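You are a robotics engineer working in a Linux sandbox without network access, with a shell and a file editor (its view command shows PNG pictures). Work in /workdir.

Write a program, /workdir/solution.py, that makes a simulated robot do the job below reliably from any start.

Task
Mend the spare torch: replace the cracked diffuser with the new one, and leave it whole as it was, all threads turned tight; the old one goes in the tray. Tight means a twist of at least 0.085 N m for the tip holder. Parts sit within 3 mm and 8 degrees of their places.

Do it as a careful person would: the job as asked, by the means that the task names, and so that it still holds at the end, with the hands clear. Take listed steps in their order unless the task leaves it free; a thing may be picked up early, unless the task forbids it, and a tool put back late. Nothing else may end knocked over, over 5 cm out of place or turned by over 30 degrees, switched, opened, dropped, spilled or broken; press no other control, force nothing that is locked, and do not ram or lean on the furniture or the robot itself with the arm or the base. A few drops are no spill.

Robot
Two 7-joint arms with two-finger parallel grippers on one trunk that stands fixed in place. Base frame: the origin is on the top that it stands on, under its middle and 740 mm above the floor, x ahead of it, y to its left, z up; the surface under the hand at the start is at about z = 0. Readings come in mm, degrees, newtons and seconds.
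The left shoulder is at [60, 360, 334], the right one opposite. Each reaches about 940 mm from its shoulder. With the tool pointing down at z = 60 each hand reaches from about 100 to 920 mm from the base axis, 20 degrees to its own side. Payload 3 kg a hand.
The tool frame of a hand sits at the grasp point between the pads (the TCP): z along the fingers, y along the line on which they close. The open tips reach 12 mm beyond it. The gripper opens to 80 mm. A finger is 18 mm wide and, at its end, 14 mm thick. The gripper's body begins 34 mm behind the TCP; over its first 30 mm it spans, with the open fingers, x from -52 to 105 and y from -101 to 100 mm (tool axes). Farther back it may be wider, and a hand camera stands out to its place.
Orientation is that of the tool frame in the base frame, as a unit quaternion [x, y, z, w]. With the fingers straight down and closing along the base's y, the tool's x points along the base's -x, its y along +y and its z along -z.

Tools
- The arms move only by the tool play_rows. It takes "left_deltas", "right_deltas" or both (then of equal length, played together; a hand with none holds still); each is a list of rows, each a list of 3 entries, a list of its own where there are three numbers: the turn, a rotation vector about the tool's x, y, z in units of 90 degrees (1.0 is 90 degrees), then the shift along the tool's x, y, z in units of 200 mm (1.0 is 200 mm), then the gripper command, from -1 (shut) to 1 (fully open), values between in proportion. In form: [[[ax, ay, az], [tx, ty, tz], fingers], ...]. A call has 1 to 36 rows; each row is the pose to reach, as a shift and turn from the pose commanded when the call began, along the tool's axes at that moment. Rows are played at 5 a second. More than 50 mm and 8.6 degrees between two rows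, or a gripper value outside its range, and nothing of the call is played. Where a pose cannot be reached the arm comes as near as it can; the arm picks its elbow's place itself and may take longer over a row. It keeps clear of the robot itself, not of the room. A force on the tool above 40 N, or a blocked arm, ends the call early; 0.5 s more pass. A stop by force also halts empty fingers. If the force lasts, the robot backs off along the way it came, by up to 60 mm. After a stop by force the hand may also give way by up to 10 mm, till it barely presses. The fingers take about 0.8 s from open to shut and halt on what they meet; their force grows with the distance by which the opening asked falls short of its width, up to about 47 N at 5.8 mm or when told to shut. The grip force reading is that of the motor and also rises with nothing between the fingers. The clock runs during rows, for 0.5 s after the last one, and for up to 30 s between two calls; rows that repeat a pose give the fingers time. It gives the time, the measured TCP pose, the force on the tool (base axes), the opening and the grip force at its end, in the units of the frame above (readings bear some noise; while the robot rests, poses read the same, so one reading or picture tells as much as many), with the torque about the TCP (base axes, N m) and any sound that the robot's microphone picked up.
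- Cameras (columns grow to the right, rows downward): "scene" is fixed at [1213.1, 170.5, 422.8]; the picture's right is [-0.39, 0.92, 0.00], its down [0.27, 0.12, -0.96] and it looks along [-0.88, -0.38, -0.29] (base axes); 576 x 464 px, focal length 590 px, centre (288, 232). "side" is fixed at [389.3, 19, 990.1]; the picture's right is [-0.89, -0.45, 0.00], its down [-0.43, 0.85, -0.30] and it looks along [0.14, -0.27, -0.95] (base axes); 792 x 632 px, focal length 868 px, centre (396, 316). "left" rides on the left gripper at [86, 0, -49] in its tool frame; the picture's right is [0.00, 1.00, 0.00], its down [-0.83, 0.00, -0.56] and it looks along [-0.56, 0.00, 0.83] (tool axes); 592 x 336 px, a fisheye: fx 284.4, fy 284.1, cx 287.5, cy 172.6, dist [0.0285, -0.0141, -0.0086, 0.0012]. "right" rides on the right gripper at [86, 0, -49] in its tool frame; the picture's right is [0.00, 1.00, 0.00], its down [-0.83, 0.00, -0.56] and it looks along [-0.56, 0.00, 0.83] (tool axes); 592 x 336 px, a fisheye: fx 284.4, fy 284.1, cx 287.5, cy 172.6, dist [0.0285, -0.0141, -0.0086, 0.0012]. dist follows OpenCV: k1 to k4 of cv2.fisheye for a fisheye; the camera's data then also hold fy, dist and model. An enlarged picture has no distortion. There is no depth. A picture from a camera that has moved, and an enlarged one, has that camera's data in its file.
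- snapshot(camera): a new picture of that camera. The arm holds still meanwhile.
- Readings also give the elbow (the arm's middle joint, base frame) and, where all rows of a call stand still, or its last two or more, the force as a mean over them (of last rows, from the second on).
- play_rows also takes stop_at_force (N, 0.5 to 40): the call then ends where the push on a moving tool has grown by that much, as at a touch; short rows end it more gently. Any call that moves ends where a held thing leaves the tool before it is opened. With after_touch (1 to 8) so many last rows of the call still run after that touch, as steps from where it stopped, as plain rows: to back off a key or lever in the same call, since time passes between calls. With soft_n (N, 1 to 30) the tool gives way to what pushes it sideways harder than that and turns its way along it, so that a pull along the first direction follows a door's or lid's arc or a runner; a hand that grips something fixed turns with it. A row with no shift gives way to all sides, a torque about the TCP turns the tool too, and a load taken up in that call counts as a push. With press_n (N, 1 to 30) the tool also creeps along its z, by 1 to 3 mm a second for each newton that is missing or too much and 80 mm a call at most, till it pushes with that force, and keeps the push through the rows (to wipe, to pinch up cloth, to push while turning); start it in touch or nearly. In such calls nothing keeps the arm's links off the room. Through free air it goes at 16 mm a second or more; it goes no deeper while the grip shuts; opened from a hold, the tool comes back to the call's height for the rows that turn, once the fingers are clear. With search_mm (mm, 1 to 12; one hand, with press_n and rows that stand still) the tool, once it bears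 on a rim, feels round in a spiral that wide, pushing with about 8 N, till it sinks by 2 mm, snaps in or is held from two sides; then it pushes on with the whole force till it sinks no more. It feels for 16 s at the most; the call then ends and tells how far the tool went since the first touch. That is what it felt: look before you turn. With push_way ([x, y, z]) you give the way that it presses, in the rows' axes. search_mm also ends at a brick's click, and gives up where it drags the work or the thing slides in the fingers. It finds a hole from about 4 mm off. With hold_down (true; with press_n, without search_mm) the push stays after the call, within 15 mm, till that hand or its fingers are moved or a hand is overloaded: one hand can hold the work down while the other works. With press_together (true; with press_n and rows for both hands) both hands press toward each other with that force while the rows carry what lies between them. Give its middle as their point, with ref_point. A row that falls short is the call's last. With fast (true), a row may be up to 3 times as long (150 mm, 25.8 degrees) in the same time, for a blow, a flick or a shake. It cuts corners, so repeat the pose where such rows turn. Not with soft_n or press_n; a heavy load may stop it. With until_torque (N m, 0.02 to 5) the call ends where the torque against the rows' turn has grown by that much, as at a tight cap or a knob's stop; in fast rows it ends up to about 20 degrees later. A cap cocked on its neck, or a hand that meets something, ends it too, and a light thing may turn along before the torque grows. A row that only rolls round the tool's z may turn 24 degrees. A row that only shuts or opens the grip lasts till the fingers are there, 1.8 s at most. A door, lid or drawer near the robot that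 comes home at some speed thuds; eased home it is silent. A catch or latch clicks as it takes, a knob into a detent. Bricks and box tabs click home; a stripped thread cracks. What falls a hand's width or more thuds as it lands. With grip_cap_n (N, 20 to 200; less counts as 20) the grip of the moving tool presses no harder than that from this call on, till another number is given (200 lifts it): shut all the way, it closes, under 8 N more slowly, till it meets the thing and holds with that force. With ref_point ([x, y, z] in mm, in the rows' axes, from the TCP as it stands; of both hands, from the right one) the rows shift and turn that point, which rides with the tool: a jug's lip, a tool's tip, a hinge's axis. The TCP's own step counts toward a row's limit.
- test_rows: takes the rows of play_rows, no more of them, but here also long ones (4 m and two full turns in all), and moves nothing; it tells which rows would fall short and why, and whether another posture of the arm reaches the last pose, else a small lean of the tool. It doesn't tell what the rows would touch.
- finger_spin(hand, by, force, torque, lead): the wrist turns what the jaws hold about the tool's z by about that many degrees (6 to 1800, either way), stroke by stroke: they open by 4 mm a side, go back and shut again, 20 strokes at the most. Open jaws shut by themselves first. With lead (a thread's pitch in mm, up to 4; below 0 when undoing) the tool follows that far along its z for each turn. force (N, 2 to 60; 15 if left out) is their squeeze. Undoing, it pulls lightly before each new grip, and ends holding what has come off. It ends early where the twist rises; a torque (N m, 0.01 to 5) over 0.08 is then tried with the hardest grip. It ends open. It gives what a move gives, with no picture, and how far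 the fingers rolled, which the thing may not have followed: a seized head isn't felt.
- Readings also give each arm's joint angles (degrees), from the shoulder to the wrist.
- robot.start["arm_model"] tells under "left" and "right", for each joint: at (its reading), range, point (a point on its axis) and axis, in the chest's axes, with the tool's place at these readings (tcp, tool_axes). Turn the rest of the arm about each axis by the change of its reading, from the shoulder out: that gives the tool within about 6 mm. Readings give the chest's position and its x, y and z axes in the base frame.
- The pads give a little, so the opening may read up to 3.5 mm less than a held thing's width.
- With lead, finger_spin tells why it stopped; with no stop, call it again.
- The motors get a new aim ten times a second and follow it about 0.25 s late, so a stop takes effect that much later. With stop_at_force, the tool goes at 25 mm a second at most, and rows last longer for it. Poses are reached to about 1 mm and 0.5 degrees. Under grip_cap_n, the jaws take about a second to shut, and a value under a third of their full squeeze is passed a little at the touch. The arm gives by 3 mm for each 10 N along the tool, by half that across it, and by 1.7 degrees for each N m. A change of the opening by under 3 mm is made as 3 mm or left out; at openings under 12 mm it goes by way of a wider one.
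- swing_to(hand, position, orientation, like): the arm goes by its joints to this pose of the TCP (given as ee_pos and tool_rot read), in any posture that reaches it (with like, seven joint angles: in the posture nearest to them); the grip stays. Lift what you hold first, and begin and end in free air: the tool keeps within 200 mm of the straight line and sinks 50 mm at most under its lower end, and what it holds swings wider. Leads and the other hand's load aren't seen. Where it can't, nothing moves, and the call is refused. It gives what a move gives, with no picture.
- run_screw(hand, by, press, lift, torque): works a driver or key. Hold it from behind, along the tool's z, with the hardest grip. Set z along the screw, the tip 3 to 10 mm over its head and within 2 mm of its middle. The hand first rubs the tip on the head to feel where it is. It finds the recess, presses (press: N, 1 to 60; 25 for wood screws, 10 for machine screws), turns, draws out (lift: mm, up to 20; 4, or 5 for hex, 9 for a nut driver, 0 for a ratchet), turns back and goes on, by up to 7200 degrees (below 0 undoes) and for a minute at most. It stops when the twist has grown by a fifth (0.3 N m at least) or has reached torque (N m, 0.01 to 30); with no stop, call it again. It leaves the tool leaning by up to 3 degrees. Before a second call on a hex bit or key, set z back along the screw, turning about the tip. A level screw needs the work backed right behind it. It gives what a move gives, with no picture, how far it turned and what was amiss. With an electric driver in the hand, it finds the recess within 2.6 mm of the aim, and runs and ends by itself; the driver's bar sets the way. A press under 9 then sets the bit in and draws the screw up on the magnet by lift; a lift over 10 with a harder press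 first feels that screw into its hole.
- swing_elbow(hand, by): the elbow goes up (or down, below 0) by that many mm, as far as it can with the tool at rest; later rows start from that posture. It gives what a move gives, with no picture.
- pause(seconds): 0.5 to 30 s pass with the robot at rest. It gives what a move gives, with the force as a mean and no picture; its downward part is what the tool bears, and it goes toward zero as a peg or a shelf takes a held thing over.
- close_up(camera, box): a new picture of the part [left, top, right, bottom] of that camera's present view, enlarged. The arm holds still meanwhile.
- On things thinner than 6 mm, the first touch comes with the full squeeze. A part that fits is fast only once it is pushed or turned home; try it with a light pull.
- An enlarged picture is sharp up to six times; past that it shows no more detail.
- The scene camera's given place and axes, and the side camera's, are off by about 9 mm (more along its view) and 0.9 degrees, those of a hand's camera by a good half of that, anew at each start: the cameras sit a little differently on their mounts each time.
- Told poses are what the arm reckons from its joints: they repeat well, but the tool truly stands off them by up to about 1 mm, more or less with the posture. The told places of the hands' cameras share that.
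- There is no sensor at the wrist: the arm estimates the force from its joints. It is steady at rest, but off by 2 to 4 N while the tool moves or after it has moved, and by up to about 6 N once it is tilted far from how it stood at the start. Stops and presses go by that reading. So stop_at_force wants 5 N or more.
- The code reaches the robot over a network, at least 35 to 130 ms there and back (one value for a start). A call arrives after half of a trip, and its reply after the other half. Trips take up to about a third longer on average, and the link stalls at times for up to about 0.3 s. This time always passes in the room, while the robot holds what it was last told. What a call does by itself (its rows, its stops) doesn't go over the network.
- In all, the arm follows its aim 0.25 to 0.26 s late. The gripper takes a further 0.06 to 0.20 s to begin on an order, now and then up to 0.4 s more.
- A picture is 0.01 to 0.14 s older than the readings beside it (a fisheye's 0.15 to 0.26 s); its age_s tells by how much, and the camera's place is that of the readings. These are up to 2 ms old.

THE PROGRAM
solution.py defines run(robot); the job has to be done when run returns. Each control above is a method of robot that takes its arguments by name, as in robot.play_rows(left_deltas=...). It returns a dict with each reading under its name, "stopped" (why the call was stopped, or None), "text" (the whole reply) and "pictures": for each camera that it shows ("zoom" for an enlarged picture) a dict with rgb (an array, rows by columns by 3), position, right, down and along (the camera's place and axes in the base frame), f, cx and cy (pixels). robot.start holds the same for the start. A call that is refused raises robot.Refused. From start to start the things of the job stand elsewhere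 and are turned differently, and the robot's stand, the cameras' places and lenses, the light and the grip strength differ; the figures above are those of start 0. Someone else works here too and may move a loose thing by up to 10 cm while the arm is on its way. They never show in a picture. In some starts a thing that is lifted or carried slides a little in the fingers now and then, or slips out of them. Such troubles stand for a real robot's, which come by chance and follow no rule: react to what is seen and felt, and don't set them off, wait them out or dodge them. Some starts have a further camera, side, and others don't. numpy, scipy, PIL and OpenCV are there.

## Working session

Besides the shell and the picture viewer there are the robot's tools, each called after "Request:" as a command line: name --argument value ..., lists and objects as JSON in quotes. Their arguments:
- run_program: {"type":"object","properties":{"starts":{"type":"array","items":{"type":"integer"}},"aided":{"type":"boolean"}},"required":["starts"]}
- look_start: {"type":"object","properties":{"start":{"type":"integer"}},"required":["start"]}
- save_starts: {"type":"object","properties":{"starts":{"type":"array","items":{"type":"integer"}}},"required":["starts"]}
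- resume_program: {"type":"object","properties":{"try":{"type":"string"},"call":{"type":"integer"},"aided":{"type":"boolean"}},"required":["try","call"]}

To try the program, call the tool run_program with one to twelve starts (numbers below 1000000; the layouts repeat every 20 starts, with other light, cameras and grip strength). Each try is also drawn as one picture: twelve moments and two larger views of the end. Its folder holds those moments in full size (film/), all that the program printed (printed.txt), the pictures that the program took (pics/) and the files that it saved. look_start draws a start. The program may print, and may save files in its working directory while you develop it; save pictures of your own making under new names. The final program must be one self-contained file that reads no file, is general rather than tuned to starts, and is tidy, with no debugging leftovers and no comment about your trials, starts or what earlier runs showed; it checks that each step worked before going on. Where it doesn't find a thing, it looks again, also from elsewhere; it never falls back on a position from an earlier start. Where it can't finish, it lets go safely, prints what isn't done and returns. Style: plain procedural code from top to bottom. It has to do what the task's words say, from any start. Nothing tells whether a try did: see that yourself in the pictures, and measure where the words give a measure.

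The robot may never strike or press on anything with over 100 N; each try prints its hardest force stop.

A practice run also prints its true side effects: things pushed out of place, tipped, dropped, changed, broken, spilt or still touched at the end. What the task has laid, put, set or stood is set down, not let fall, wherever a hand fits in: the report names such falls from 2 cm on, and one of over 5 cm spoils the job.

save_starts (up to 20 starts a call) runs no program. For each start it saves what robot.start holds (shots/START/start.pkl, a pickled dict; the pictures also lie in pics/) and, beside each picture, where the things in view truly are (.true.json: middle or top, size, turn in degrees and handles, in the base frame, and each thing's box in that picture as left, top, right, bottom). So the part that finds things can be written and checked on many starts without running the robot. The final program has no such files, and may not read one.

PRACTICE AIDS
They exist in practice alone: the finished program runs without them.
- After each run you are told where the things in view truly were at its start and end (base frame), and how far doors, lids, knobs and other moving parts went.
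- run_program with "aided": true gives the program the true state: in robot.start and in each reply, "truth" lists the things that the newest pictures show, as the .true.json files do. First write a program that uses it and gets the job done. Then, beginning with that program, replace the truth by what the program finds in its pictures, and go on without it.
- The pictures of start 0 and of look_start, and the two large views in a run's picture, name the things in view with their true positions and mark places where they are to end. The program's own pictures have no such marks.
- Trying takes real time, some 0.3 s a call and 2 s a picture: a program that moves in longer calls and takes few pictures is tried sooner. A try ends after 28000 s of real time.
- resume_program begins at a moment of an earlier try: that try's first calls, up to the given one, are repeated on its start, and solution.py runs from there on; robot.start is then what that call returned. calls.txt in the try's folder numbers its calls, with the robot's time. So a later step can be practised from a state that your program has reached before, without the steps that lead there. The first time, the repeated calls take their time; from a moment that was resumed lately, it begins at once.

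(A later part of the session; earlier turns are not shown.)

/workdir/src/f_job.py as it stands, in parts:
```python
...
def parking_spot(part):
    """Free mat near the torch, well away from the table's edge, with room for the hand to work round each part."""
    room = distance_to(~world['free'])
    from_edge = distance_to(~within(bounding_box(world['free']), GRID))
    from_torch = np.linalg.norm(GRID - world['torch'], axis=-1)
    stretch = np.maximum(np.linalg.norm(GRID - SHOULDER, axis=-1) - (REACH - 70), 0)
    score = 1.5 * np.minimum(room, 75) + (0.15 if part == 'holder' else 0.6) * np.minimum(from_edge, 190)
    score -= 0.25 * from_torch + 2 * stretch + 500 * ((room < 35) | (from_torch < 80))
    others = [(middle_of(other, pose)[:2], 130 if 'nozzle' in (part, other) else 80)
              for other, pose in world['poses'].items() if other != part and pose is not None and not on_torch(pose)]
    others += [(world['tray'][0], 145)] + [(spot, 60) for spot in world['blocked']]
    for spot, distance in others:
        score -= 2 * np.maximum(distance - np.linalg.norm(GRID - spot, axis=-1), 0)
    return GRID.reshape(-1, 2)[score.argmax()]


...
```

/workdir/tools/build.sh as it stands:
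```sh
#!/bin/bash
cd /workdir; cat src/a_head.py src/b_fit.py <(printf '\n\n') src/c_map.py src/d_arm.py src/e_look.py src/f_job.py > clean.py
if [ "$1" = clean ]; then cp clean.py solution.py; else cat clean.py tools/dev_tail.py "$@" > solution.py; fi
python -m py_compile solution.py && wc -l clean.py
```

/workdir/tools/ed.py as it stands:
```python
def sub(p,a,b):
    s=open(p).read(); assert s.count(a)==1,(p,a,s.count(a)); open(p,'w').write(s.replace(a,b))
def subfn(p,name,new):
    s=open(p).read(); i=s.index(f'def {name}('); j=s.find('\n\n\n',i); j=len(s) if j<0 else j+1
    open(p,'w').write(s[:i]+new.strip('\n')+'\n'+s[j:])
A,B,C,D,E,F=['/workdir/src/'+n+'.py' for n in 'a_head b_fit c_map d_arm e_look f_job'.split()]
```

View /tmp/a.png

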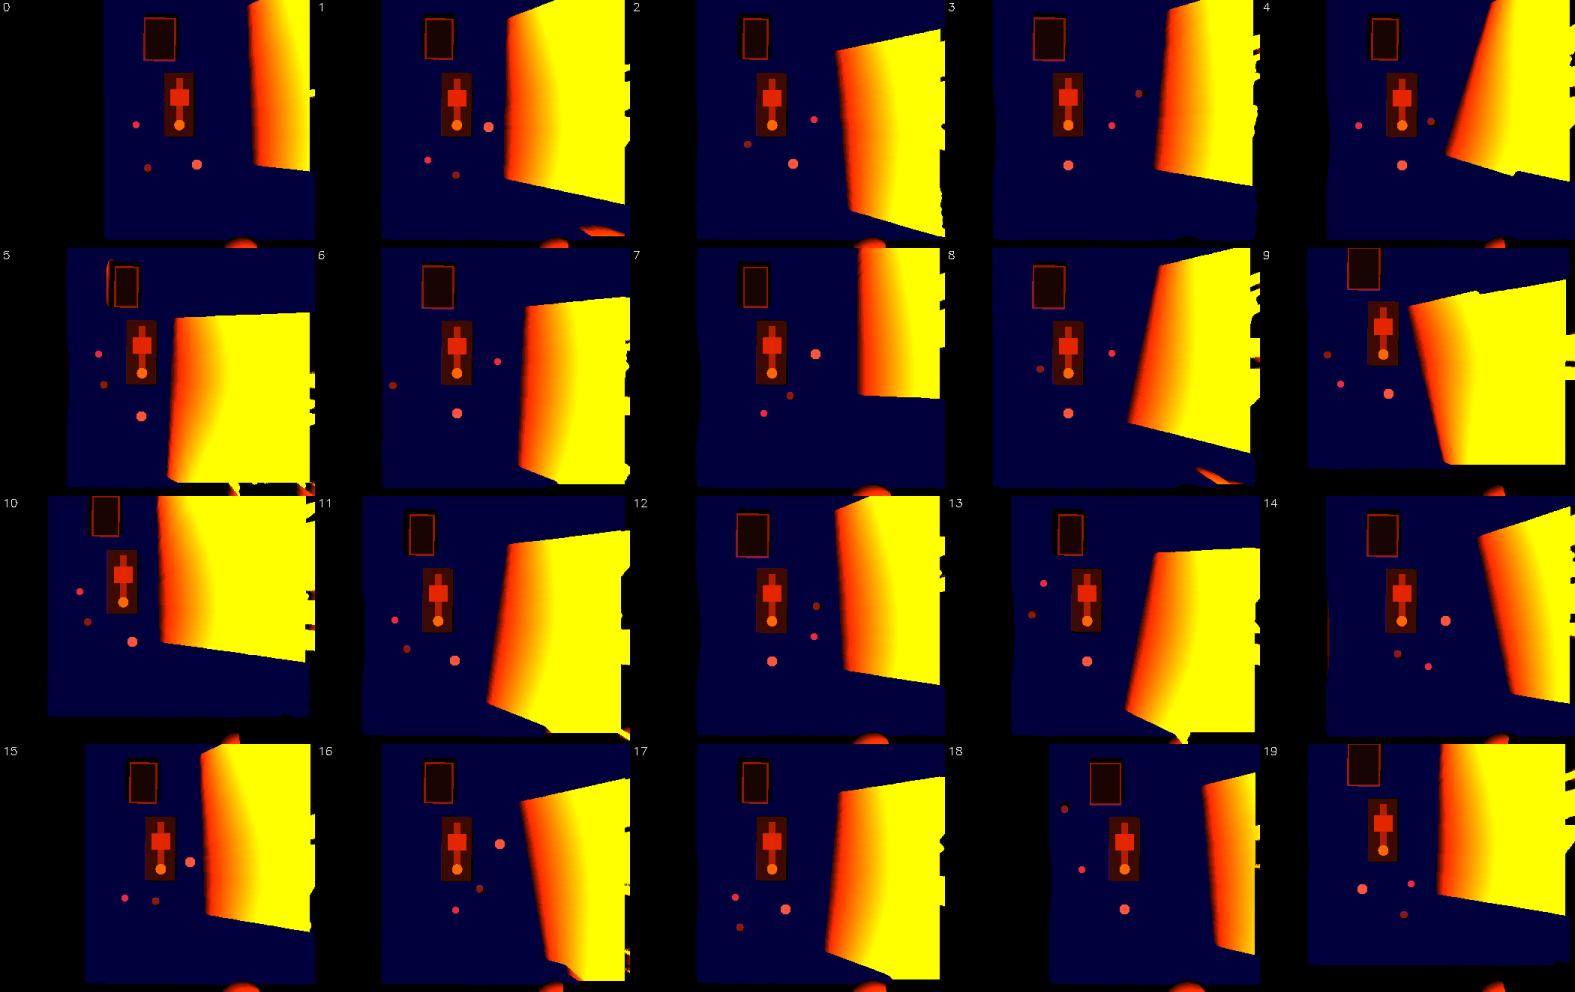

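```bash
cd /workdir; cat > /tmp/e.py <<'E'
exec(open('tools/ed.py').read())
sub(F,"score = 1.5 * np.minimum(room, 75) + (0.15 if part == 'holder' else 0.6) * np.minimum(from_edge, 190)","score = 2.5 * np.minimum(room, 75) + (0.05 if part == 'holder' else 0.6) * np.minimum(from_edge, 190)")
E
python /tmp/e.py; tools/build.sh; python tools/parks.py
```

```text
1241 clean.py
 0 nozzle [-105.  -46.] edge 204 room 76 | holder [  1. 116.] edge 88 room 76 |  old: room 20 yaw -90 tilt 0 new: room 20 yaw -90 tilt 0 holder: room 20 yaw -120 tilt 0 nozzle: room 20 yaw -105 tilt 0
 1 nozzle [-55. 108.] edge 96 room 75 | holder [ 75. 116.] edge 88 room 76 |  old: room 20 yaw -90 tilt 0 new: room 20 yaw -150 tilt 0 holder: room 20 yaw -120 tilt 0 nozzle: room 20 yaw -90 tilt 0
 2 nozzle [-103.  -56.] edge 208 room 76 | holder [ 15. 116.] edge 88 room 76 |  old: room 20 yaw -90 tilt 0 new: room 12 yaw -90 tilt 0 holder: room 20 yaw -120 tilt 0 nozzle: room 20 yaw -105 tilt 0
 3 nozzle [-107.   -0.] edge 202 room 76 | holder [  -1. -116.] edge 310 room 75 |  old: room 20 yaw -90 tilt 0 new: room 20 yaw -90 tilt 0 holder: room 20 yaw -120 tilt 0 nozzle: room 20 yaw -135 tilt 0
 4 nozzle [-106.    0.] edge 200 room 76 | holder [ -0. 116.] edge 94 room 76 |  old: room 20 yaw -90 tilt 0 new: room 8 yaw -120 tilt 0 holder: room 20 yaw -120 tilt 0 nozzle: room 20 yaw -135 tilt 0
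 5 nozzle [-115.    2.] edge 190 room 76 | holder [ 51. 116.] edge 88 room 76 |  old: room 20 yaw -90 tilt 0 new: room 20 yaw -90 tilt 0 holder: room 20 yaw -120 tilt 0 nozzle: room 16 yaw -120 tilt 0
 6 nozzle [-107.   -0.] edge 200 room 76 | holder [ 31. 114.] edge 90 room 75 |  old: room 20 yaw -90 tilt 0 new: room 20 yaw -90 tilt 0 holder: room 20 yaw -120 tilt 0 nozzle: room 20 yaw -135 tilt 0
 7 nozzle [  51. -116.] edge 320 room 76 | holder [-107.   24.] edge 180 room 76 |  old: room 20 yaw -90 tilt 0 new: room 12 yaw -180 tilt 0 holder: room 20 yaw -60 tilt 0 nozzle: room 16 yaw -90 tilt 0
 8 nozzle [-107.    0.] edge 202 room 76 | holder [  53. -116.] edge 318 room 75 |  old: room 20 yaw -90 tilt 0 new: room 8 yaw -90 tilt 0 holder: room 20 yaw -120 tilt 0 nozzle: room 20 yaw -135 tilt 0
 9 nozzle [-105.  -14.] edge 200 room 75 | holder [-79. 114.] edge 92 room 76 |  old: room 20 yaw -90 tilt 0 new: room 20 yaw -90 tilt 0 holder: room 20 yaw -120 tilt 0 nozzle: room 20 yaw -120 tilt 0
10 nozzle [-108.  -24.] edge 201 room 75 | holder [ 28. 116.] edge 88 room 76 |  old: room 20 yaw -90 tilt 0 new: room 20 yaw -90 tilt 0 holder: room 20 yaw -120 tilt 0 nozzle: room 20 yaw -120 tilt 0
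11 nozzle [-105.  -44.] edge 204 room 76 | holder [  3. 116.] edge 86 room 76 |  old: room 20 yaw -90 tilt 0 new: room 20 yaw -90 tilt 0 holder: room 20 yaw -120 tilt 0 nozzle: room 20 yaw -105 tilt 0
12 nozzle [-107.   -0.] edge 200 room 76 | holder [  1. 116.] edge 92 room 76 |  old: room 20 yaw -90 tilt 0 new: room 20 yaw -105 tilt 0 holder: room 20 yaw -120 tilt 0 nozzle: room 20 yaw -135 tilt 0
13 nozzle [-107.    0.] edge 200 room 76 | holder [101. 116.] edge 88 room 76 |  old: room 20 yaw -90 tilt 0 new: room 20 yaw -90 tilt 0 holder: room 20 yaw -120 tilt 0 nozzle: room 20 yaw -135 tilt 0
14 nozzle [   1. -117.] edge 312 room 76 | holder [  1. 115.] edge 96 room 76 |  old: room 20 yaw -90 tilt 0 new: room 20 yaw -45 tilt 0 holder: room 20 yaw -120 tilt 0 nozzle: room 20 yaw -120 tilt 0
15 nozzle [-179.  -76.] edge 130 room 76 | holder [  1. 116.] edge 86 room 76 |  old: room 20 yaw -90 tilt 0 new: room 16 yaw -150 tilt 0 holder: room 20 yaw -120 tilt 0 nozzle: room 20 yaw -90 tilt 0
16 nozzle [  67. -114.] edge 316 room 71 | holder [-109.    4.] edge 198 room 76 |  old: room 20 yaw -90 tilt 0 new: room 16 yaw 15 tilt 0 holder: room 20 yaw 0 tilt 0 nozzle: room 20 yaw -90 tilt 0
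17 nozzle [-107.  -36.] edge 200 room 76 | holder [  1. 114.] edge 90 room 76 |  old: room 20 yaw -90 tilt 0 new: room 20 yaw -90 tilt 0 holder: room 20 yaw -120 tilt 0 nozzle: room 20 yaw -105 tilt 0
18 nozzle [-107.    0.] edge 204 room 76 | holder [ -1. 114.] edge 94 room 76 |  old: room 20 yaw -90 tilt 0 new: room 20 yaw -90 tilt 0 holder: room 20 yaw -120 tilt 0 nozzle: room 20 yaw -135 tilt 0
19 nozzle [-103.   56.] edge 146 room 76 | holder [ 13. 116.] edge 86 room 76 |  old: room 20 yaw -90 tilt 0 new: room 20 yaw -90 tilt 0 holder: room 20 yaw -120 tilt 0 nozzle: room 20 yaw -75 tilt 0
```

```bash
cd /workdir && ls && cat tools/build.sh && wc -l src/*.py
```

```text
__pycache__
clean.py
pics
runs
shots
solution.py
src
src_bak024
src_bak027
src_bak029
src_bak030
src_bak031
start0
tools
#!/bin/bash
cd /workdir; cat src/a_head.py src/b_fit.py <(printf '\n\n') src/c_map.py src/d_arm.py src/e_look.py src/f_job.py > clean.py
if [ "$1" = clean ]; then cp clean.py solution.py; else cat clean.py tools/dev_tail.py "$@" > solution.py; fi
python -m py_compile solution.py && wc -l clean.py
   58 src/a_head.py
  238 src/b_fit.py
   94 src/c_map.py
  202 src/d_arm.py
  223 src/e_look.py
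  424 src/f_job.py
 1239 total
```

```bash
cd /workdir && cat src/a_head.py src/f_job.py
```

```text
"""Replaces the cracked diffuser of the spare torch, with the left arm and its hand camera.

Lengths are in mm, angles in degrees. A part's pose is (foot, frame): the middle of its bottom
face, and its axes with z from foot to top. The hand's attitude is (yaw, tilt): it points down at
tilt 0, and a positive tilt raises the camera's side.
"""
import functools
import itertools

import cv2
import numpy as np
from scipy.optimize import least_squares
from scipy.spatial.transform import Rotation

# seat: the foot's height on the torch; rest: the same before it is screwed or pushed home;
# over: the top of what it goes over; grips: where it is held above its foot, first standing, then lying.
PARTS = {
    'nozzle': {'name': 'gas nozzle', 'length': 84, 'radius': 12.5, 'colour': 'copper',
               'seat': 54, 'rest': 59, 'over': 136, 'grips': (59, 50, 34, 64), 'squeeze': 200},
    'holder': {'name': 'tip holder', 'length': 40, 'radius': 8, 'colour': 'copper',
               'seat': 96, 'rest': 101, 'over': 104, 'grips': (14, 11.5), 'squeeze': 200},
    'old': {'name': 'cracked diffuser', 'length': 24, 'radius': 9, 'colour': 'brown',
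            'seat': 72, 'rest': 72, 'over': 104, 'grips': (21, 12), 'squeeze': 30},
    'new': {'name': 'new diffuser', 'length': 24, 'radius': 9, 'colour': 'white',
            'seat': 72, 'rest': 72, 'over': 104, 'grips': (21, 13), 'squeeze': 30},
}
PARTS['mouth'] = PARTS['nozzle']
THREAD_LEAD = 1.25
PLATE_SIZE, PLATE_TOP = np.array([160, 75]), 10
NECK_AND_CLAMP = ((60, np.array([130, 18]), 30), (73, np.array([44, 50]), 38))  # way from the torch, size, top
TRAY_SIZE, TRAY_FLOOR, TRAY_TOP = np.array([110, 85]), 4, 24
MAT_COLOUR = np.array([70., 91., 72.])

# The hand camera's nominal place and axes (right, down, along), and the hand's boxes, in tool axes.
CAMERA_PLACE = np.array([86., 0, -49])
CAMERA_AXES = np.array([[0, 1, 0], [-0.8276, 0, -0.5613], [-0.5613, 0, 0.8276]]).T
HAND_BOXES = [((-26, 26), (-101, 101), (-65, -34)), ((-33, 33), (-103, 103), (-105, -65)),
              ((-52, -26), (-17, 17), (-64, -34)), ((62, 105), (-22, 22), (-80, -34)),
              ((26, 62), (-10, 10), (-80, -60)), ((-50, 50), (-50, 50), (-275, -105))]

SHOULDER, REACH = np.array([60., 360.]), 785
CELL = 2.0
GRID = np.stack(np.meshgrid(np.arange(100, 1000, CELL), np.arange(-550, 450, CELL), indexing='ij'), -1)
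UP = np.array([0., 0., 1.])
FAIR_MATCH, CLEAR_MATCH = 0.55, 0.64

arm = {}    # the left hand: its last readings, the opening asked, what it holds and how
world = {}  # the camera's corrections, the table's map and the last known pose of each thing


class Setback(Exception):
    """A step did not go as planned; the job goes on from what is seen next."""


class Unfinished(Exception):
    """The job cannot be carried on."""




def held_pose():
    foot, frame = arm['grip']
    return arm['place'] + arm['frame'] @ foot, arm['frame'] @ frame


def lean_in_hand(axis):
    """The hand's tilt that stands a part with this axis (in tool axes) upright."""
    return np.degrees(np.arctan2(axis[0], -axis[2]))


def off_the_floor(place, tilt):
    """The place, raised as far as the finger tips need at that tilt."""
    fingers = 12 * np.cos(np.radians(tilt)) + 9 * abs(np.sin(np.radians(tilt)))
    return np.array([*place[:2], max(place[2], floor_at(place[:2]) + fingers + 1.5)])


def grasp_choices(part, pose):
    """Ways to take the part, each as (cost, width, place, yaw, tilt, pose once gripped).

    Where there is little room the hand may lean, or close askew on a lying part, which turns it square.
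    """
    facts, choices = PARTS[part], []
    if standing(pose):
        place = pose[0] + facts['grips'][0] * pose[1][:, 2]
        flats = np.degrees(np.arctan2(pose[1][1, 0], pose[1][0, 0])) * (part == 'holder')
        yaws = yaw_choices(place, flats, 60 if part == 'holder' and on_torch(pose) else 15)
        for yaw, tilt in itertools.product(yaws, (0,) if on_torch(pose) else (0, -15, 20, -30, 40)):
            off_flats = part == 'holder' and round(yaw - flats) % 60 != 0
            cost = 0.02 * abs(yaw + 90) + (14 + 0.1 * abs(tilt)) * (tilt != 0) + 18 * off_flats
            choices.append((cost, 2 * facts['radius'], off_the_floor(place, tilt), yaw, tilt, pose))
        return choices
    ends = (pose, reversed_pose(part, pose)) if part in ('old', 'new') else (pose,)
    tilts, skews = (40, 30, 20, 0, -10, -20), (0, -20, 20) + (-35, 35, -48, 48) * (part == 'nozzle')
    for (foot, frame), grip, tilt, skew in itertools.product(ends, facts['grips'][1:], tilts, skews):
        axis, level = frame[:, 2], unit(frame[:, 2] * [1, 1, 0])
        middle = foot + grip * axis
        place = off_the_floor(middle, tilt)
        place -= (place - middle) @ axis / (level @ axis) * level
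        swing = turn(skew * UP)
        width = (2 * facts['radius'] + 26 * abs(swing[0, 1])) / swing[0, 0]
        for yaw in yaw_choices(place, np.degrees(np.arctan2(axis[1], axis[0])) + skew, 180):
            lean = tilt if part == 'old' else lean_in_hand(swing @ axis @ attitude(yaw, tilt))
            cost = 0.2 * (abs(lean) + abs(skew) + abs(grip - facts['grips'][1])) + 12 * (skew != 0)
            cost += 20 * (not -72 < lean < 93)
            choices.append((cost, width, place, yaw, tilt, (middle + swing @ (foot - middle), swing @ frame)))
    return choices


def times_tried(place, yaw, tilt):
    return sum(np.linalg.norm([*place, yaw, tilt] - tried) < 8 for tried in world['tried'])


def plan_grasps(part, pose):
    """The grasps as (cost, room, opening, place, yaw, tilt, pose once gripped), the roomiest untried one first."""
    maps, plans = obstacles(without=part, torch=not on_torch(pose)), []
    for (cost, width, place, yaw, tilt, gripped), spare in itertools.product(grasp_choices(part, pose), (18, 8)):
        opening = min(round(width + spare), 80)
        room = clearance(maps, hand_points(opening) @ attitude(yaw, tilt).T + place + 0.1 * UP)
        cost += 20 * times_tried(place, yaw, tilt) - min(room, 16) + 60 * (room < 0) - 0.7 * spare
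        plans.append((cost, room, opening, place, yaw, tilt, gripped))
    return sorted(plans, key=lambda plan: plan[0])


def rake_out(robot, part, pose):
    """Rolls or drags the part toward the open, with one finger of the open hand pressed on its top."""
    axis, maps = pose[1][:, 2], obstacles(without=part)
    goal = parking_spot(part) + 120 * unit(world['torch'] - world['plate'][0])
    line = pose[0] + PARTS[part]['length'] * np.outer((0.5, 0.3, 0.7, 0.1, 0.9), axis)
    crest = PARTS[part]['radius'] * np.hypot(*axis[:2]) * UP
    tops, lead = line + crest, 12
    if not lying(pose):
        top = pose[0] + PARTS[part]['length'] * axis * (axis[2] > 0) + crest
        tops, lead = top + np.outer((0, 7), [*unit(top[:2] - world['torch']), 0]), 4
    ways = sorted(turn(np.arange(0, 360, 20)[:, None] * UP)[:, :, 0],
                  key=lambda way: way[:2] @ unit(line[0, :2] - goal) * 25
                  - 2 * min(clearance(maps, line - crest + 3 * UP + 25 * way), 12))
    for way, top in itertools.product(ways[:9], tops):
        tip, plans = top - lead * way + 11 * UP, []
        for yaw, tilt, finger in itertools.product(yaw_choices(tip), (0, -11, 25, -25, 40), (-47, 47)):
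            frame = attitude(yaw, tilt)
            path = tip + 12 * (-UP - frame[:, 2]) - finger * frame[:, 1] + np.linspace(0, 45, 4)[:, None, None] * way
            room = clearance(maps, np.vstack(hand_points(80) @ frame.T + path))
            plans.append((0.1 * abs(tilt) - min(room, 12), room, path[0, 0], yaw, tilt))
        for _, room, place, yaw, tilt in sorted(plans, key=lambda plan: plan[0]):
            if room >= 0 and not times_tried(tip, 0, 0) and reachable(robot, place, yaw, tilt):
                world['tried'].append(np.array([*tip, 0, 0]))
                set_fingers(robot, 80)
                travel(robot, place + 25 * UP, yaw, tilt)
                if lower(robot, place, 8, 2) < 8:
                    rows = rows_through(route(arm['place'] + 45 * way, yaw, tilt, 15))
                    play(robot, rows, press_n=6, push_way=(-UP @ arm['frame']).tolist())
                    world['poses'][part] = (pose[0] + 25 * way, pose[1])
                raise Setback(f"the {PARTS[part]['name']} was too hemmed in to be gripped")


def reach_for(robot, part, pose):
    """Brings the open fingers round the part, with a last look on the way. Gives its pose once gripped.

    The grasp goes on the list of tried ones, so that another is chosen if it fails.
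    """
    for looks_left in (3, 2, 1, 0):
        plan = next((plan for plan in plan_grasps(part, pose) if reachable(robot, *plan[3:6])), None)
        if plan is None:
            raise Unfinished(f"the {PARTS[part]['name']} lies out of reach")
        if plan[1] < (0 if lying(pose) else -10) and not on_torch(pose):
            rake_out(robot, part, pose)
        arm['opening'], place, yaw, tilt, gripped = plan[2:]
        world['tried'].append(np.array([*place, yaw, tilt]))
        top = max(pose[0][2], pose[0][2] + PARTS[part]['length'] * pose[1][2, 2]) + 25 * (not standing(pose))
        travel(robot, np.array([*place[:2], top + 28]), yaw, tilt)
        seen = pose if on_torch(pose) else look_again(robot, part, pose)
        moved = np.linalg.norm(middle_of(part, seen) - middle_of(part, pose))
        pose = world['poses'][part] = seen
        if moved < 1.2 or not looks_left:
            break
        world['tried'].pop()
    if lower(robot, place, 0, 4) > 4:
        raise Setback(f"the fingers met something on the way to the {PARTS[part]['name']}")
    return pose if standing(pose) else gripped


def take_hold(robot, part, pose):
    """Shuts the fingers on the part, checks its width, and notes how it sits between them."""
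    facts = PARTS[part]
    set_fingers(robot, 0, grip_cap_n=facts['squeeze'])
    if not -4.5 < arm['gap'] - 2 * facts['radius'] < 1.5:
        raise Setback(f"the fingers did not close on the {facts['name']}")
    foot, axis = (pose[0] - arm['place']) @ arm['frame'], pose[1][:, 2] @ arm['frame']
    arm['grip'] = (foot * [1, 0, 1], turn([0, 180 - lean_in_hand(axis), 0]))
    arm['holds'], arm['snapped'] = part, False


def release(robot):
    """Eases the push, opens the fingers and rises clear of the part."""
    part, pose = arm['holds'], held_pose()
    arm['holds'], world['poses'][part] = None, pose
    play(robot, [row(shift=1.5 * UP @ arm['frame'])])
    set_fingers(robot, arm['gap'] + 16)
    move(robot, np.array([*arm['place'][:2], max(arm['place'][2], pose[0][2] + PARTS[part]['length']) + 25]), step=8)


def unscrew(robot):
    """Turns the tip holder till it is off its thread and still held."""
    for _ in range(6):
        reply = note(robot.finger_spin(hand='left', by=-1800, force=30, lead=-THREAD_LEAD))
        if 'come off' in str(reply['stopped']):
            return np.array([*world['torch'], arm['place'][2] - PARTS['holder']['grips'][0]]), np.eye(3)
    raise Setback('the tip holder did not come off its thread')


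def pick_up(robot, part, pose):
    """Takes the part from where it is, and lifts it clear."""
    pose = reach_for(robot, part, pose)
    if part == 'holder' and on_torch(pose):
        pose = unscrew(robot)
    take_hold(robot, part, pose)
    rise = max(PARTS[part]['over'] + 28 - pose[0][2], 10) if on_torch(pose) else 28
    move(robot, arm['place'] + rise * UP, step=6)
    look_in_hand(robot)


def parking_spot(part):
    """Free mat near the torch, well away from the table's edge, with room for the hand to work round each part."""
    room = distance_to(~world['free'])
    from_edge = distance_to(~within(bounding_box(world['free']), GRID))
    from_torch = np.linalg.norm(GRID - world['torch'], axis=-1)
    stretch = np.maximum(np.linalg.norm(GRID - SHOULDER, axis=-1) - (REACH - 70), 0)
    score = 2.5 * np.minimum(room, 75) + (0.05 if part == 'holder' else 0.6) * np.minimum(from_edge, 190)
    score -= 0.25 * from_torch + 2 * stretch + 500 * ((room < 35) | (from_torch < 80))
    others = [(middle_of(other, pose)[:2], 130 if 'nozzle' in (part, other) else 80)
              for other, pose in world['poses'].items() if other != part and pose is not None and not on_torch(pose)]
    others += [(world['tray'][0], 145)] + [(spot, 60) for spot in world['blocked']]
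    for spot, distance in others:
        score -= 2 * np.maximum(distance - np.linalg.norm(GRID - spot, axis=-1), 0)
    return GRID.reshape(-1, 2)[score.argmax()]


def tray_middle(robot):
    """Looks at the tray from above, and follows it if it has been moved."""
    for height in (130, 300, 130, 380, 130):
        spot = world['tray'][0]
        travel(robot, within_reach(spot, height), yaw_choices(spot)[0])
        tray = find_box(snapshot(robot), 'red', 0.7 * TRAY_TOP, TRAY_SIZE)
        world['tray'] = tray or world['tray']
        if tray and np.linalg.norm(tray[0] - spot) < 12:
            return tray[0]
    raise Unfinished('the tray was not found again')


def plan_set_down(robot, spot):
    """The hand's pose that rests the held part on the spot: upright, or else as squarely as there is room for."""
    part, (foot, frame) = arm['holds'], arm['grip']
    rim = PARTS[part]['radius'] * turn(np.arange(0, 360, 30)[:, None] * UP)[:, :, 0]
    body = foot + np.vstack([rim, rim + PARTS[part]['length'] * UP]) @ frame.T
    maps, points, floor = obstacles(), hand_points(arm['gap'] + 16), floor_at(spot)
    lean = lean_in_hand(frame[:, 2])
    for tilt in (lean, *np.linspace((lean + 45) % 90 - 45, 0, 4), -15, -25):
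        tilt, plans = tilt * (abs(tilt) > 2), []
        part_depth, hand_depth = (-(cloud @ attitude(0, tilt)[2]).min() for cloud in (body, points))
        for yaw in yaw_choices(spot):
            frame = attitude(yaw, tilt)
            place = np.array([*(spot - (frame @ body.mean(0))[:2]), floor + max(part_depth, hand_depth)])
            room = clearance(maps, points @ frame.T + place + (1.6 if floor else 0.1) * UP)
            plans.append((0.02 * abs(yaw + 90) - min(room, 16), room, place, yaw))
        for _, room, place, yaw in sorted(plans, key=lambda plan: plan[0]):
            if (tilt == 0 or room >= 0 and hand_depth < part_depth + 1.5) and reachable(robot, place, yaw, tilt):
                return place, yaw, tilt
    raise Unfinished(f"the place for the {PARTS[part]['name']} is out of reach")


def set_down(robot, spot):
    """Carries the held part to the spot, lowers it till it rests there, and lets go."""
    for _ in range(4):
        place, yaw, tilt = plan_set_down(robot, spot)
        travel(robot, place + 28 * UP, yaw, tilt)
        if look_in_hand(robot) < 2:
            break
    if lower(robot, place, 6, 2) > 5 and len(world['blocked']) < 3:
        look_in_hand(robot)
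        if arm['place'][2] > plan_set_down(robot, spot)[0][2] + 5:
            world['blocked'].append(spot)
            raise Setback('something is in the way of setting the part down')
    world['blocked'].clear()
    release(robot)


def plan_insertion(robot):
    """The hand's pose that holds the part upright where it first rests on the torch."""
    facts, (foot, frame) = PARTS[arm['holds']], arm['grip']
    lean = lean_in_hand(frame[:, 2])
    tilt = lean * (abs(lean) > 1.5)
    easiest = np.interp(tilt, (-40, -12, 12, 40), (-135, -90, -90, 15))
    maps, points, plans = obstacles(torch=False), hand_points(arm['gap'] + 16), []
    for yaw in yaw_choices(world['torch']):
        place = np.array([*world['torch'], facts['rest']]) - attitude(yaw, tilt) @ foot
        room = clearance(maps, points @ attitude(yaw, tilt).T + place)
        if abs(tilt) < 12 or abs(tilt) < 93 and room >= 4:
            plans.append((0.05 * abs(yaw - easiest) - min(room, 16), place, yaw))
    for _, place, yaw in sorted(plans, key=lambda plan: plan[0]):
        if reachable(robot, place, yaw, tilt):
            return place, yaw, tilt
    raise Setback(f"the {facts['name']} cannot be held upright over the torch with this grip")


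def insert(robot):
    """Carries the held part over the torch and lowers it till it rests on its axis."""
    part = arm['holds']
    facts = PARTS[part]
    depth = facts['over'] - facts['rest']
    for _ in range(4):
        place, yaw, tilt = plan_insertion(robot)
        travel(robot, place + (depth + 28) * UP, yaw, tilt)
        if look_in_hand(robot) < 1:
            break
    move(robot, place + (depth + 6) * UP, yaw, tilt, step=8)
    for attempt in range(4):
        move(robot, place - 3 * UP, yaw, tilt, step=2 if part == 'nozzle' else 1.5, stop_at_force=7)
        if arm['place'][2] < place[2] + 2 and (attempt or part != 'holder'):
            break
        play(robot, [row()] * 3, press_n=8, search_mm=4, push_way=(-UP @ arm['frame']).tolist())
        place[:2] = arm['place'][:2]
        if arm['place'][2] < place[2] + 2:
            break
    look_in_hand(robot)
    foot = held_pose()[0]
    if foot[2] > facts['rest'] + (2 if part == 'holder' else 8) or np.linalg.norm(foot[:2] - world['torch']) > 4:
        raise Setback(f"the {facts['name']} did not go onto the torch")


def push_home(robot):
    """Pushes the held nozzle down, harder step by step, and tells whether it snapped in or bore a firm push."""
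    start, depth, force = arm['place'][2], 0, 0
    while not arm['snapped'] and force < 26 and depth < 24:
        reply = play(robot, [row(shift=(0, 0, 2))])
        if reply['stopped']:
            return True
        depth, force = depth + 2, np.linalg.norm(reply['left_wrist_force'])
    play(robot, [row(shift=(0, 0, start - arm['place'][2] - depth))] * 2)
    return arm['snapped'] or force >= 26


def screw_down(robot):
    """Turns the tip holder down its thread till it bears on the diffuser."""
    if arm['holds']:
        world['poses']['holder'], arm['holds'] = held_pose(), None
    for _ in range(3):
        if note(robot.finger_spin(hand='left', by=1800, force=30, lead=THREAD_LEAD, torque=0.15))['stopped']:
            break
    set_fingers(robot, 32)
    move(robot, arm['place'] + 45 * UP, step=8)


def tighten(robot, pose):
    """Turns the seated tip holder by its flats till its corners pry the jaws apart.

    That takes well over the twist asked for, and the capped grip keeps it from stripping the thread.
    """
    reach_for(robot, 'holder', pose)
    set_fingers(robot, 0, grip_cap_n=40)
    narrowest, tight = arm['gap'], False
    for _ in range(22):
        play(robot, [row(rotation=(0, 0, 4))] * 2)
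        narrowest = min(narrowest, arm['gap'])
        tight = 12 < narrowest < 14.3 and arm['gap'] > narrowest + 0.5
        if tight:
            break
    set_fingers(robot, 32)
    move(robot, arm['place'] + 45 * UP, step=8)
    return tight


def recover(robot, setback):
    """After a setback: opens fingers that hold nothing, and rises clear."""
    print(f'Setback: {setback}.')
    try:
        note(robot.pause(seconds=1))
        if arm['holds']:
            move(robot, arm['place'] + 30 * UP, step=6)
            look_in_hand(robot)
            return
    except Setback as further:
        print(f'Setback: {further}.')
    if not arm['holds']:
        set_fingers(robot, max(arm['opening'], arm['gap'] + 10 * (arm['opening'] == 0)))
        if arm['place'][2] < 200:
            play(robot, [row(shift=d * UP @ arm['frame']) for d in range(6, 37, 6)])


def take_off(robot, part):
    """Gets the part off the torch: the cracked diffuser into the tray, the others onto the mat."""
    laid = False
    for attempt in range(10):
        try:
            if not arm['holds']:
                pose = locate(robot, part)
                in_tray = within(world['tray'], middle_of(part, pose)[:2], -6) and (laid or attempt > 5)
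                if not on_torch(pose) and (in_tray or part != 'old'):
                    return
                laid = False
                pick_up(robot, part, pose)
            set_down(robot, tray_middle(robot) if part == 'old' else parking_spot(part))
            laid = True
        except Setback as setback:
            recover(robot, setback)
    raise Unfinished(f"the {PARTS[part]['name']} could not be taken off and set down")


def put_on(robot, part):
    """Gets the part onto the torch and home: the diffuser seated, the holder tight, the nozzle snapped."""
    facts, fast, stuck, misses = PARTS[part], False, 0, 0
    for _ in range(24):
        try:
            if arm['holds'] and misses > 1:
                set_down(robot, parking_spot(part))
            if arm['holds']:
                insert(robot)
            else:
                pose, misses = locate(robot, part), 0
                height = pose[0][2] if on_torch(pose) and pose[1][2, 2] > 0.99 else np.inf
                seated = height < facts['seat'] + (1.2 if part == 'holder' else 2.4)
                if seated and (fast or part == 'new'):
                    return
                if seated and part == 'holder':
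                    fast = tighten(robot, pose)
                    continue
                if part != 'new' and height < facts['rest'] + 2.5 and stuck < 2:
                    stuck += 1
                    take_hold(robot, part, reach_for(robot, part, pose))
                else:
                    stuck, fast = 0, False
                    pick_up(robot, part, pose)
                    insert(robot)
            square = abs(arm['tilt asked']) < 4 and abs(arm['grip'][0][2] - facts['grips'][0]) < 4
            if part == 'holder' and square:
                screw_down(robot)
                continue
            if part == 'nozzle':
                fast = arm['snapped'] or square and push_home(robot)
            release(robot)
        except Setback as setback:
            misses += 1
            recover(robot, setback)
    raise Unfinished(f"the {facts['name']} could not be put on")


def stand_clear(robot):
    """Sets down whatever is still held, and lifts the open hand well above the work."""
    for _ in range(5):
        try:
            if arm['holds']:
                set_down(robot, parking_spot(arm['holds']))
            set_fingers(robot, max(arm['gap'] + 16, 32))
            move(robot, np.array([*arm['place'][:2], max(arm['place'][2], 300)]), step=15)
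            return
        except Setback as setback:
            recover(robot, setback)


def run(robot):
    arm.update({'holds': None, 'grip': None, 'opening': 80.0, 'tilt asked': 0, 'snapped': False})
    world.update(mount=np.zeros(6), balance=np.ones(3), tray=None, blocked=[], tried=[],
                 poses=dict.fromkeys(('nozzle', 'holder', 'old', 'new')))
    note(robot.start)
    steps = [('find the torch', look_for_torch), ('measure the torch', calibrate_camera), ('survey the table', survey),
             ('find the new diffuser', locate, 'new'),
             ('pull off the gas nozzle', take_off, 'nozzle'), ('unscrew the tip holder', take_off, 'holder'),
             ('lay the cracked diffuser in the tray', take_off, 'old'), ('seat the new diffuser', put_on, 'new'),
             ('screw the tip holder tight', put_on, 'holder'), ('snap the gas nozzle on', put_on, 'nozzle')]
    try:
        park_right_arm(robot)
        while steps:
            _, action, *parts = steps[0]
            action(robot, *parts)
            steps.pop(0)
            world['tried'].clear()
    except (Unfinished, Setback, robot.Refused) as trouble:
        print(f'Stopped: {trouble}.')
    try:
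        stand_clear(robot)
    except robot.Refused as trouble:
        print(f'The hand could not be drawn back: {trouble}')
    print('Not done: ' + ', '.join(step[0] for step in steps) + '.' if steps else 'The torch is mended.')
```

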